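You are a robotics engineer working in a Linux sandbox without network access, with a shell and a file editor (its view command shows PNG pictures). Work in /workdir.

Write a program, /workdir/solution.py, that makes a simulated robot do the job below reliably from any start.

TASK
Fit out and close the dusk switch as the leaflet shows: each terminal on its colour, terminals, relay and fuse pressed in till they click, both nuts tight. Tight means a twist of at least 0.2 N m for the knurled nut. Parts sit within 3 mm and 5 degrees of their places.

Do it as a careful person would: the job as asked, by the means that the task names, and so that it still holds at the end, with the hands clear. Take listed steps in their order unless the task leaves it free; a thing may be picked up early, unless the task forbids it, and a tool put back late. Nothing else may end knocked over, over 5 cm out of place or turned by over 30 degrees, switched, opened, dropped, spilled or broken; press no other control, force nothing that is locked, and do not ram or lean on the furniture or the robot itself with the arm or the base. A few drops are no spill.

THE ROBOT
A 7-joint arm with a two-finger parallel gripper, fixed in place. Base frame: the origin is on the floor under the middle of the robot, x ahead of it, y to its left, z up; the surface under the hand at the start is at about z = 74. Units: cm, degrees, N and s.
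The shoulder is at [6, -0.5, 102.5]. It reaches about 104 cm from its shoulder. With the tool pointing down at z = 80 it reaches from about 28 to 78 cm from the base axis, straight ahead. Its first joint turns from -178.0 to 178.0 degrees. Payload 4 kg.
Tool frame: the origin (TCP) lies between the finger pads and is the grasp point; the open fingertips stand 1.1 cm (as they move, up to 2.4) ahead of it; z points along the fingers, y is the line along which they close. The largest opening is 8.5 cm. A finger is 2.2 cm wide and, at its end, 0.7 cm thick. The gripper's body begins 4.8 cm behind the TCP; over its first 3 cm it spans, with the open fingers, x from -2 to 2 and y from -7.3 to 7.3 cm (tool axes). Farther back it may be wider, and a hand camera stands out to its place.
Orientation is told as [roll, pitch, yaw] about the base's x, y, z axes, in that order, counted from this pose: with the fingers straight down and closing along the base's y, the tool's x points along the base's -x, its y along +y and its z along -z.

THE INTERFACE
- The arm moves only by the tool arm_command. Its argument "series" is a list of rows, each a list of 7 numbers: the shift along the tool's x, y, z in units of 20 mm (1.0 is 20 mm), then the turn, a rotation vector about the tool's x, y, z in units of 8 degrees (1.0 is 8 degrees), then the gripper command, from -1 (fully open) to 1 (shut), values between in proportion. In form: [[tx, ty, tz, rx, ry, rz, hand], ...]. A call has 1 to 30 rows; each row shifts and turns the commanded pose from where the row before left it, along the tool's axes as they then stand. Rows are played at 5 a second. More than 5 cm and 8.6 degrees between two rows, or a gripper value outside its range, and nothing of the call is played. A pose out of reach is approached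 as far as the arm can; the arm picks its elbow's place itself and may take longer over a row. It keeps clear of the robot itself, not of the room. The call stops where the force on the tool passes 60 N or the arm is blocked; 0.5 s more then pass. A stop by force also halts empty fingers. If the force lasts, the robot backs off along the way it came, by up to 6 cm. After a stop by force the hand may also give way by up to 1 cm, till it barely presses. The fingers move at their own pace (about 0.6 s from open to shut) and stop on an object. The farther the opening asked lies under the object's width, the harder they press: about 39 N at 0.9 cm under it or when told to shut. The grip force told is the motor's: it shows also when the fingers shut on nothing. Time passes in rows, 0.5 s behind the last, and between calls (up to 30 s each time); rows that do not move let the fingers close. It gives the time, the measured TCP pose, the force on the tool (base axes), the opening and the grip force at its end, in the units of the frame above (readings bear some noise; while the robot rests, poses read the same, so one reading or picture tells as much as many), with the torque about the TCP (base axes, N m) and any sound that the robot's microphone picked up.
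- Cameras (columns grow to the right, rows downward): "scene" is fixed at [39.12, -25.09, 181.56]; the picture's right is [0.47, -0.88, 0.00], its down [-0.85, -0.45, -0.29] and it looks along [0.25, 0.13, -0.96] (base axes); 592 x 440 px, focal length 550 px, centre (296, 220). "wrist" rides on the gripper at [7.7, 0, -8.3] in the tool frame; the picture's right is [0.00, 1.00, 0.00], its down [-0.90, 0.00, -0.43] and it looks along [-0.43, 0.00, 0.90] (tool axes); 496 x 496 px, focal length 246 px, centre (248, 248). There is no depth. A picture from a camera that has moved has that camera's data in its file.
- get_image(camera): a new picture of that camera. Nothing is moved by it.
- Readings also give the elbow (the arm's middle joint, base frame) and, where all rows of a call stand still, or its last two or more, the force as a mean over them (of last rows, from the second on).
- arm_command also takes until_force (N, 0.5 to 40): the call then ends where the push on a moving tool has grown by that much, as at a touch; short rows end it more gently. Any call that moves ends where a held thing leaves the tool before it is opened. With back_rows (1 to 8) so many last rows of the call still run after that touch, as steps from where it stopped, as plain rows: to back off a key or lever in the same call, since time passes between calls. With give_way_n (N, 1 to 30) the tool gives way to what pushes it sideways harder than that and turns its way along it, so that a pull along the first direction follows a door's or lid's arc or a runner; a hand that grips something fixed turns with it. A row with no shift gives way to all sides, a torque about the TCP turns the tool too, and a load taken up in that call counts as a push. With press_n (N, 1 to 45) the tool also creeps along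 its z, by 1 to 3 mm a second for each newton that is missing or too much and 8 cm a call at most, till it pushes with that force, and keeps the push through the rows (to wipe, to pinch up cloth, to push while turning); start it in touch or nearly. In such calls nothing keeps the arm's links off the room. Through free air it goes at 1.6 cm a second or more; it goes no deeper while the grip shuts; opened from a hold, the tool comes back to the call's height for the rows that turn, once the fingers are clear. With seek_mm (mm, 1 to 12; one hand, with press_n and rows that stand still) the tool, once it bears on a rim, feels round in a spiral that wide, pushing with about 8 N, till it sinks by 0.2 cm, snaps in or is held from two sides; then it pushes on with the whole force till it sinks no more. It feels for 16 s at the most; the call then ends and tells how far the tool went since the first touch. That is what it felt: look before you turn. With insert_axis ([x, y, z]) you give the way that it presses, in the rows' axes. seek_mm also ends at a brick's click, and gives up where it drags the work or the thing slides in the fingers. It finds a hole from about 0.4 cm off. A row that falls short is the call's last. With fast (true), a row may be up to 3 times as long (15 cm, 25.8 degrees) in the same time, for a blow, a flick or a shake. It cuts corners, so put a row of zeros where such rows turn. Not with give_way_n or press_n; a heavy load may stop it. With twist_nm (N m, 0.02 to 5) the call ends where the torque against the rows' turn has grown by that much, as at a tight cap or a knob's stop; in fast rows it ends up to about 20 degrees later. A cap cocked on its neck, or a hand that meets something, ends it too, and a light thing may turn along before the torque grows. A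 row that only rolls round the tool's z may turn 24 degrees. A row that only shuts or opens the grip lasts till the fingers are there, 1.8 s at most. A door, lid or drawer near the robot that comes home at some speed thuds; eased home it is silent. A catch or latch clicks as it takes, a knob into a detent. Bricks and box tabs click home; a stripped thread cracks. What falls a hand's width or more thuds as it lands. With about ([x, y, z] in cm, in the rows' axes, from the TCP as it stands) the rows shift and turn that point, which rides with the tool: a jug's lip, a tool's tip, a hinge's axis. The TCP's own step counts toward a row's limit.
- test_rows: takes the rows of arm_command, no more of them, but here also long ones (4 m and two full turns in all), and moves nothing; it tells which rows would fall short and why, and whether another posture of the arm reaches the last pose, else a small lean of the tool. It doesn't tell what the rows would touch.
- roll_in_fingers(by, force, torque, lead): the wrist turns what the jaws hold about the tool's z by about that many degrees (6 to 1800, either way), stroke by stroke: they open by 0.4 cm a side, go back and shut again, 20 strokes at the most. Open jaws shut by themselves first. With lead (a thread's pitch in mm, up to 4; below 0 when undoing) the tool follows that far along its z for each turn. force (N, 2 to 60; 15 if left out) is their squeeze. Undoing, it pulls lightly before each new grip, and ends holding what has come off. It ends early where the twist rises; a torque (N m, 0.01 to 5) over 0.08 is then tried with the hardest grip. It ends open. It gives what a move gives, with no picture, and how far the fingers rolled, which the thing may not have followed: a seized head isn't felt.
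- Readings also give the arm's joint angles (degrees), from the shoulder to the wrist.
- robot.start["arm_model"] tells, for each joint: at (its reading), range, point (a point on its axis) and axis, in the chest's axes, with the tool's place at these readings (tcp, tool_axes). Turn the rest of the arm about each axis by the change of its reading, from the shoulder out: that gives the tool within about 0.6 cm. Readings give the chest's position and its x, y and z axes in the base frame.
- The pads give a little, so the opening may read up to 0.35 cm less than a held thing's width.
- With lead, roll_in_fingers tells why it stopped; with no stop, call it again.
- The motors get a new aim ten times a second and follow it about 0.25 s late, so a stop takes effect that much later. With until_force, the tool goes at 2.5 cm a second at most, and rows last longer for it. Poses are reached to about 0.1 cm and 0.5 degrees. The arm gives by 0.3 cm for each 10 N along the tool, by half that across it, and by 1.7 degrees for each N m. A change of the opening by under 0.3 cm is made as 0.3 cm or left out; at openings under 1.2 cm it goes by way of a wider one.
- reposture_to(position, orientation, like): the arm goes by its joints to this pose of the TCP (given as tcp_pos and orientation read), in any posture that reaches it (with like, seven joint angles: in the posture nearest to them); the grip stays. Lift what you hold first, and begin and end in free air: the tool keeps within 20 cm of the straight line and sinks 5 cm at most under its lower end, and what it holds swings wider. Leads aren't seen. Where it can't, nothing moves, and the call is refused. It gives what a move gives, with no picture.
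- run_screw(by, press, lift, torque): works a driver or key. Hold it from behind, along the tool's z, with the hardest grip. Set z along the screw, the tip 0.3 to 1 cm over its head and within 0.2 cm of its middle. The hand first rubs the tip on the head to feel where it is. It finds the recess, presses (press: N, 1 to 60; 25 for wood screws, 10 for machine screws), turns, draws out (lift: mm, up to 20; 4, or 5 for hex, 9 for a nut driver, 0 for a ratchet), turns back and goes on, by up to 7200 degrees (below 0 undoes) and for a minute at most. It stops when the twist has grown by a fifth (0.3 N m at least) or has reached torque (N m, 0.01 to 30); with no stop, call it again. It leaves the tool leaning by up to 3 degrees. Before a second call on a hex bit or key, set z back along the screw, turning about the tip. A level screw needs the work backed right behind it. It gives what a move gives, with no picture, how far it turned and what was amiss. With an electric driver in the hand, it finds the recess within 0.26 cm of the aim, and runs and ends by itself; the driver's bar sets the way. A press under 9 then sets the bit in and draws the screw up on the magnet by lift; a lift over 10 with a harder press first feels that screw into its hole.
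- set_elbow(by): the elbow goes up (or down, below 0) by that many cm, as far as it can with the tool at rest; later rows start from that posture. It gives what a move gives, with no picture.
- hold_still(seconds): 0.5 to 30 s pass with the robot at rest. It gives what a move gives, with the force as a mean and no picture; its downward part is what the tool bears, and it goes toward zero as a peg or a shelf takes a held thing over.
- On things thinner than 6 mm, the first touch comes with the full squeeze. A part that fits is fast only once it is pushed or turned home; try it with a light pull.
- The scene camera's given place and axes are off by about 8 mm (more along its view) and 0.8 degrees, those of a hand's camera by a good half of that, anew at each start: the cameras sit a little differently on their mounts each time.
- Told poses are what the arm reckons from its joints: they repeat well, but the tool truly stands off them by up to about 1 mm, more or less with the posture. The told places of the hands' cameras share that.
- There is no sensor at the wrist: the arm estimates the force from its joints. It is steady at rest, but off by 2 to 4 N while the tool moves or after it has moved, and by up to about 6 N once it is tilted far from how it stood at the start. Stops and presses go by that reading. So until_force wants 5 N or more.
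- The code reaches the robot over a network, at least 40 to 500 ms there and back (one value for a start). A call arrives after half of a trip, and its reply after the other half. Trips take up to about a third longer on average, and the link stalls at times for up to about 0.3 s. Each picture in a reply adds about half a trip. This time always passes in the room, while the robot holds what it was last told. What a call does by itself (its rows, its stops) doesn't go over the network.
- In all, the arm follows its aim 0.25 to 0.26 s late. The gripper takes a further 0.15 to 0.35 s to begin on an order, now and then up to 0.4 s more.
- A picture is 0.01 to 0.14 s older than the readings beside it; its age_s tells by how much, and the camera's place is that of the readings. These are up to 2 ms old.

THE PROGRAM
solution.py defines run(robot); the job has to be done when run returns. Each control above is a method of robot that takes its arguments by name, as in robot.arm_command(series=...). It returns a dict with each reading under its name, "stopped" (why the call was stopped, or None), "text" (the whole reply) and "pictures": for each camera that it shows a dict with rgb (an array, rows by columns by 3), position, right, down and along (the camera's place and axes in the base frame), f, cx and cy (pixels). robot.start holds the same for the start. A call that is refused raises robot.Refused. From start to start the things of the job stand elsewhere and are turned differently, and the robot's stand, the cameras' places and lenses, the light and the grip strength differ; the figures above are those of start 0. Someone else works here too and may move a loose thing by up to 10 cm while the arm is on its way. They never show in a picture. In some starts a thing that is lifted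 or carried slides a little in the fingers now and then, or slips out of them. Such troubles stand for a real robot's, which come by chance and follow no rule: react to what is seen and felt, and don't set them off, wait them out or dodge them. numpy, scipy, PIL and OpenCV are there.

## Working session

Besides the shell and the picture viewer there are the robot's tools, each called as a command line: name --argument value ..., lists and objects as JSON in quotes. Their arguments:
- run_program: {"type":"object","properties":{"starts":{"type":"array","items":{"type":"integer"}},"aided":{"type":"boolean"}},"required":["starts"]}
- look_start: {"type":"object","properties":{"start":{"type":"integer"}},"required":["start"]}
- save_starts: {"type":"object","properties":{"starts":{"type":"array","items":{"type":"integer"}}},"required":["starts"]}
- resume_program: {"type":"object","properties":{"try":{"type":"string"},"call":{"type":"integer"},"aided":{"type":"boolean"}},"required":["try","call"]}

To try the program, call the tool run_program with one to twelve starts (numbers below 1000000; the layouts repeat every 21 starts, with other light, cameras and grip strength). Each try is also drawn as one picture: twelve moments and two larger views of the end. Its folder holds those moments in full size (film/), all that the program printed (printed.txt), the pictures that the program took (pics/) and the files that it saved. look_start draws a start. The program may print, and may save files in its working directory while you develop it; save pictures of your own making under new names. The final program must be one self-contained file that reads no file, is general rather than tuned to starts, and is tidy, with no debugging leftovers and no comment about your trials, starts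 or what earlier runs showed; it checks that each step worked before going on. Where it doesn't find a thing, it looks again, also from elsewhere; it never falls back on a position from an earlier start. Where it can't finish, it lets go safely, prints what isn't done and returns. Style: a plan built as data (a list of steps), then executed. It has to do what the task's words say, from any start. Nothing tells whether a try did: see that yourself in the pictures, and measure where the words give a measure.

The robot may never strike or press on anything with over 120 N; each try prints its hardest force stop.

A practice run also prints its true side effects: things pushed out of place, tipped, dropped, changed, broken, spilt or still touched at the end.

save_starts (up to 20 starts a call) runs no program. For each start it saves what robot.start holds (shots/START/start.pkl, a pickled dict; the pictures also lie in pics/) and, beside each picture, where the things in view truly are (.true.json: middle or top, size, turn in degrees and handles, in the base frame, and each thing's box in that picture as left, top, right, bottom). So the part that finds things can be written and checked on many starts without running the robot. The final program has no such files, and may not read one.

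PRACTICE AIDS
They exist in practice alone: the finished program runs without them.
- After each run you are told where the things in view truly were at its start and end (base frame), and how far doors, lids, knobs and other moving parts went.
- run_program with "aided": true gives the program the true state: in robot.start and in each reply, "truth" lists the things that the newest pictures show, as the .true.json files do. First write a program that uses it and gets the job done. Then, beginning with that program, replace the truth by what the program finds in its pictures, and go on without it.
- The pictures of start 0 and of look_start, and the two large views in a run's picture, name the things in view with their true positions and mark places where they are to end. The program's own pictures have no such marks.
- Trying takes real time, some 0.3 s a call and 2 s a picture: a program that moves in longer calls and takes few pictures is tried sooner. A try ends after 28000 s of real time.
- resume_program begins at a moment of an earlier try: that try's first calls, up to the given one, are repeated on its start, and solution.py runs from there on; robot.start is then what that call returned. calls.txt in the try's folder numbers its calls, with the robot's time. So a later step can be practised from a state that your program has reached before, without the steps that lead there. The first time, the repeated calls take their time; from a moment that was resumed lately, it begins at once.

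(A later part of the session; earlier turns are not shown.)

View /tmp/m.png

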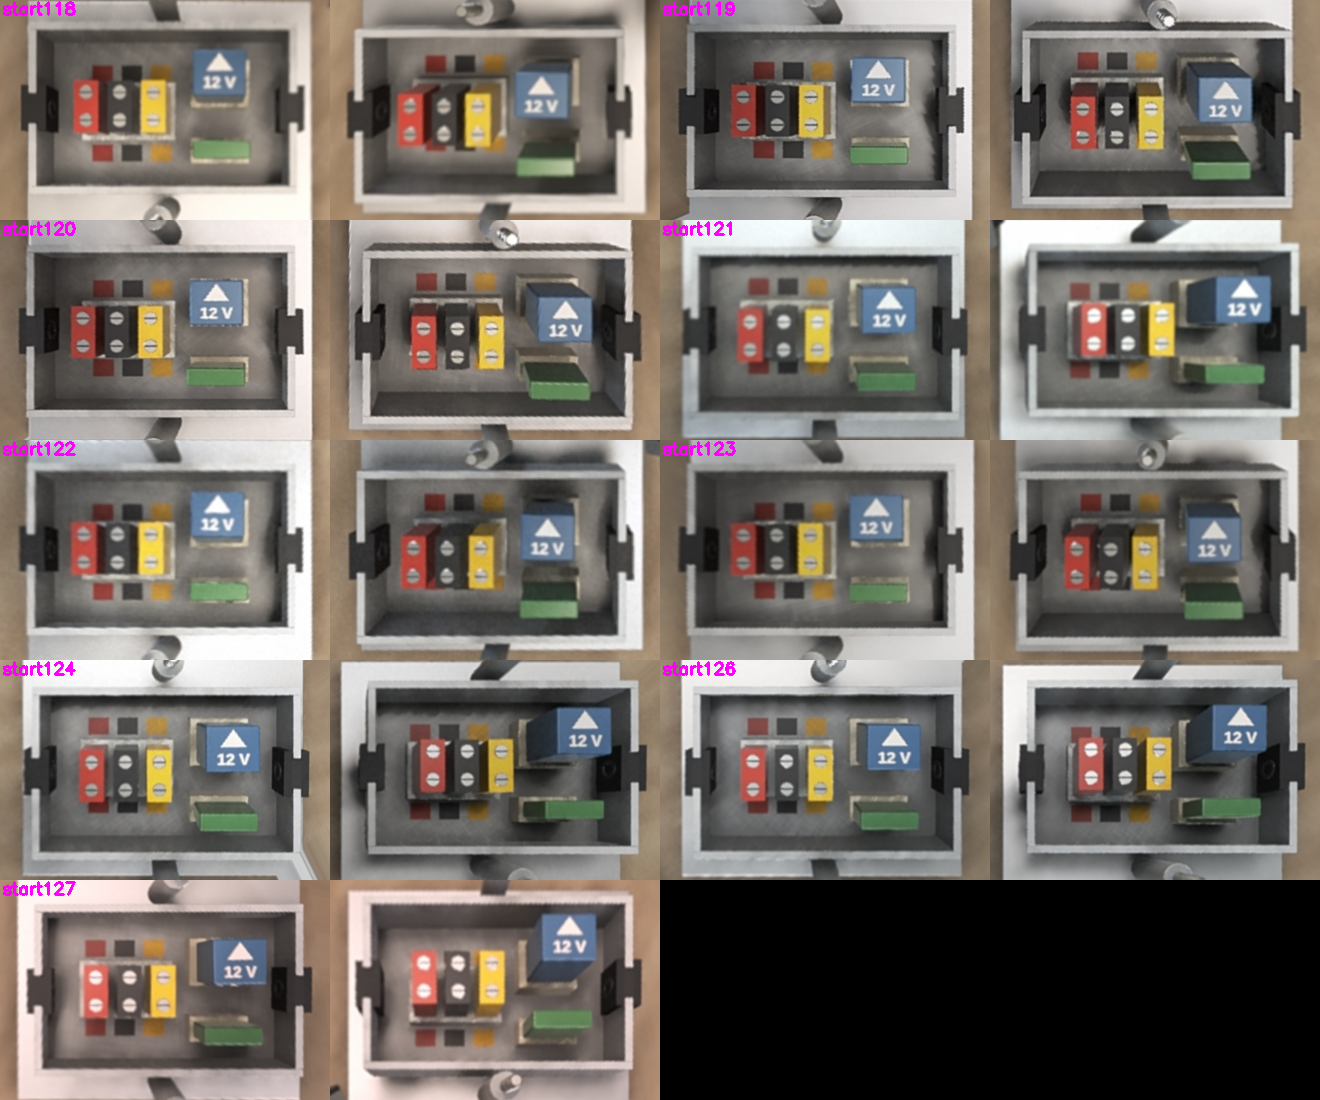

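View /workdir/runs/046_start127/film.png

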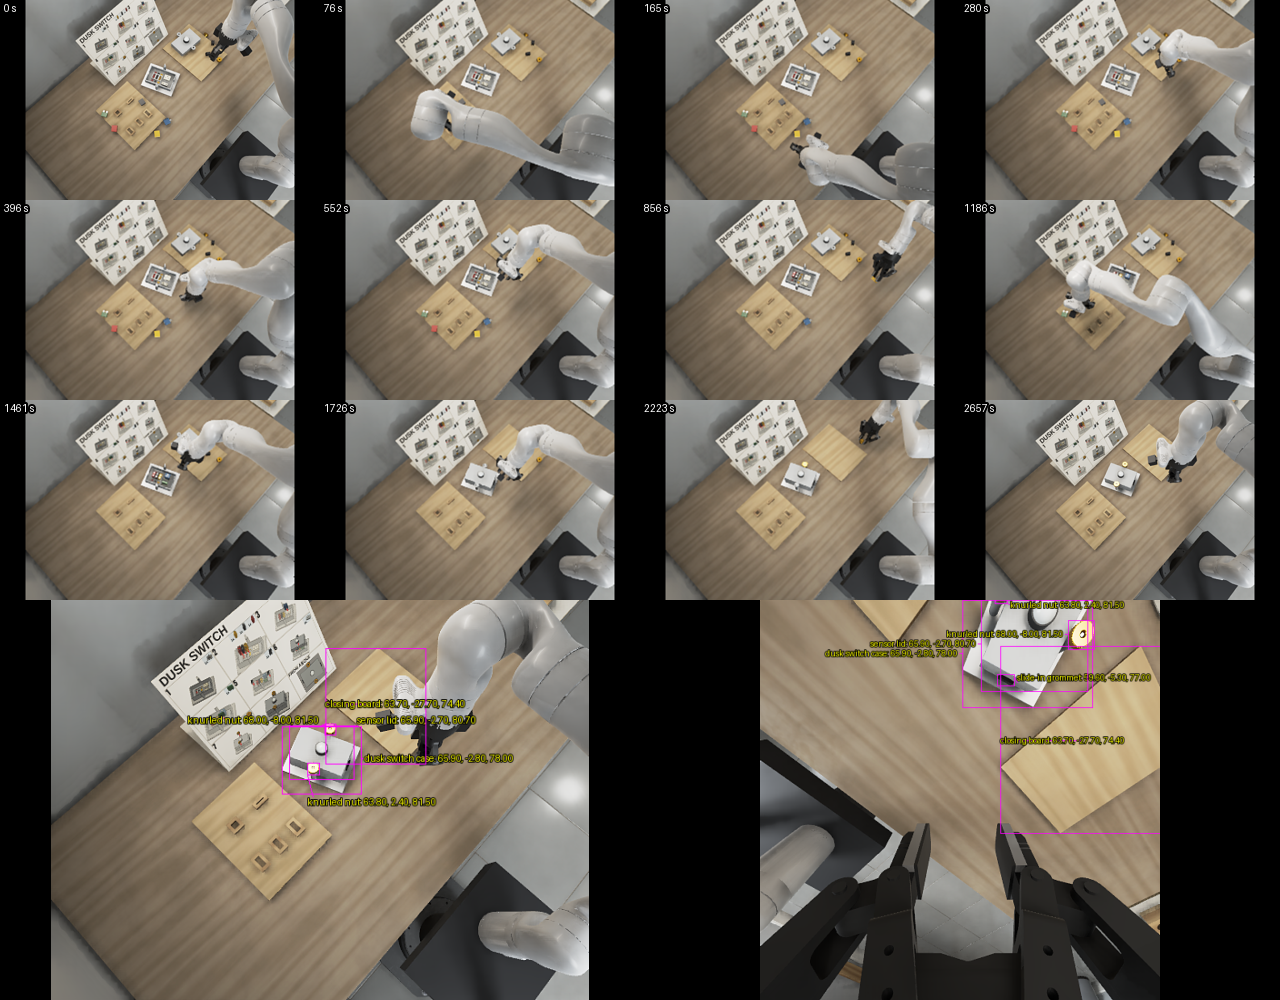

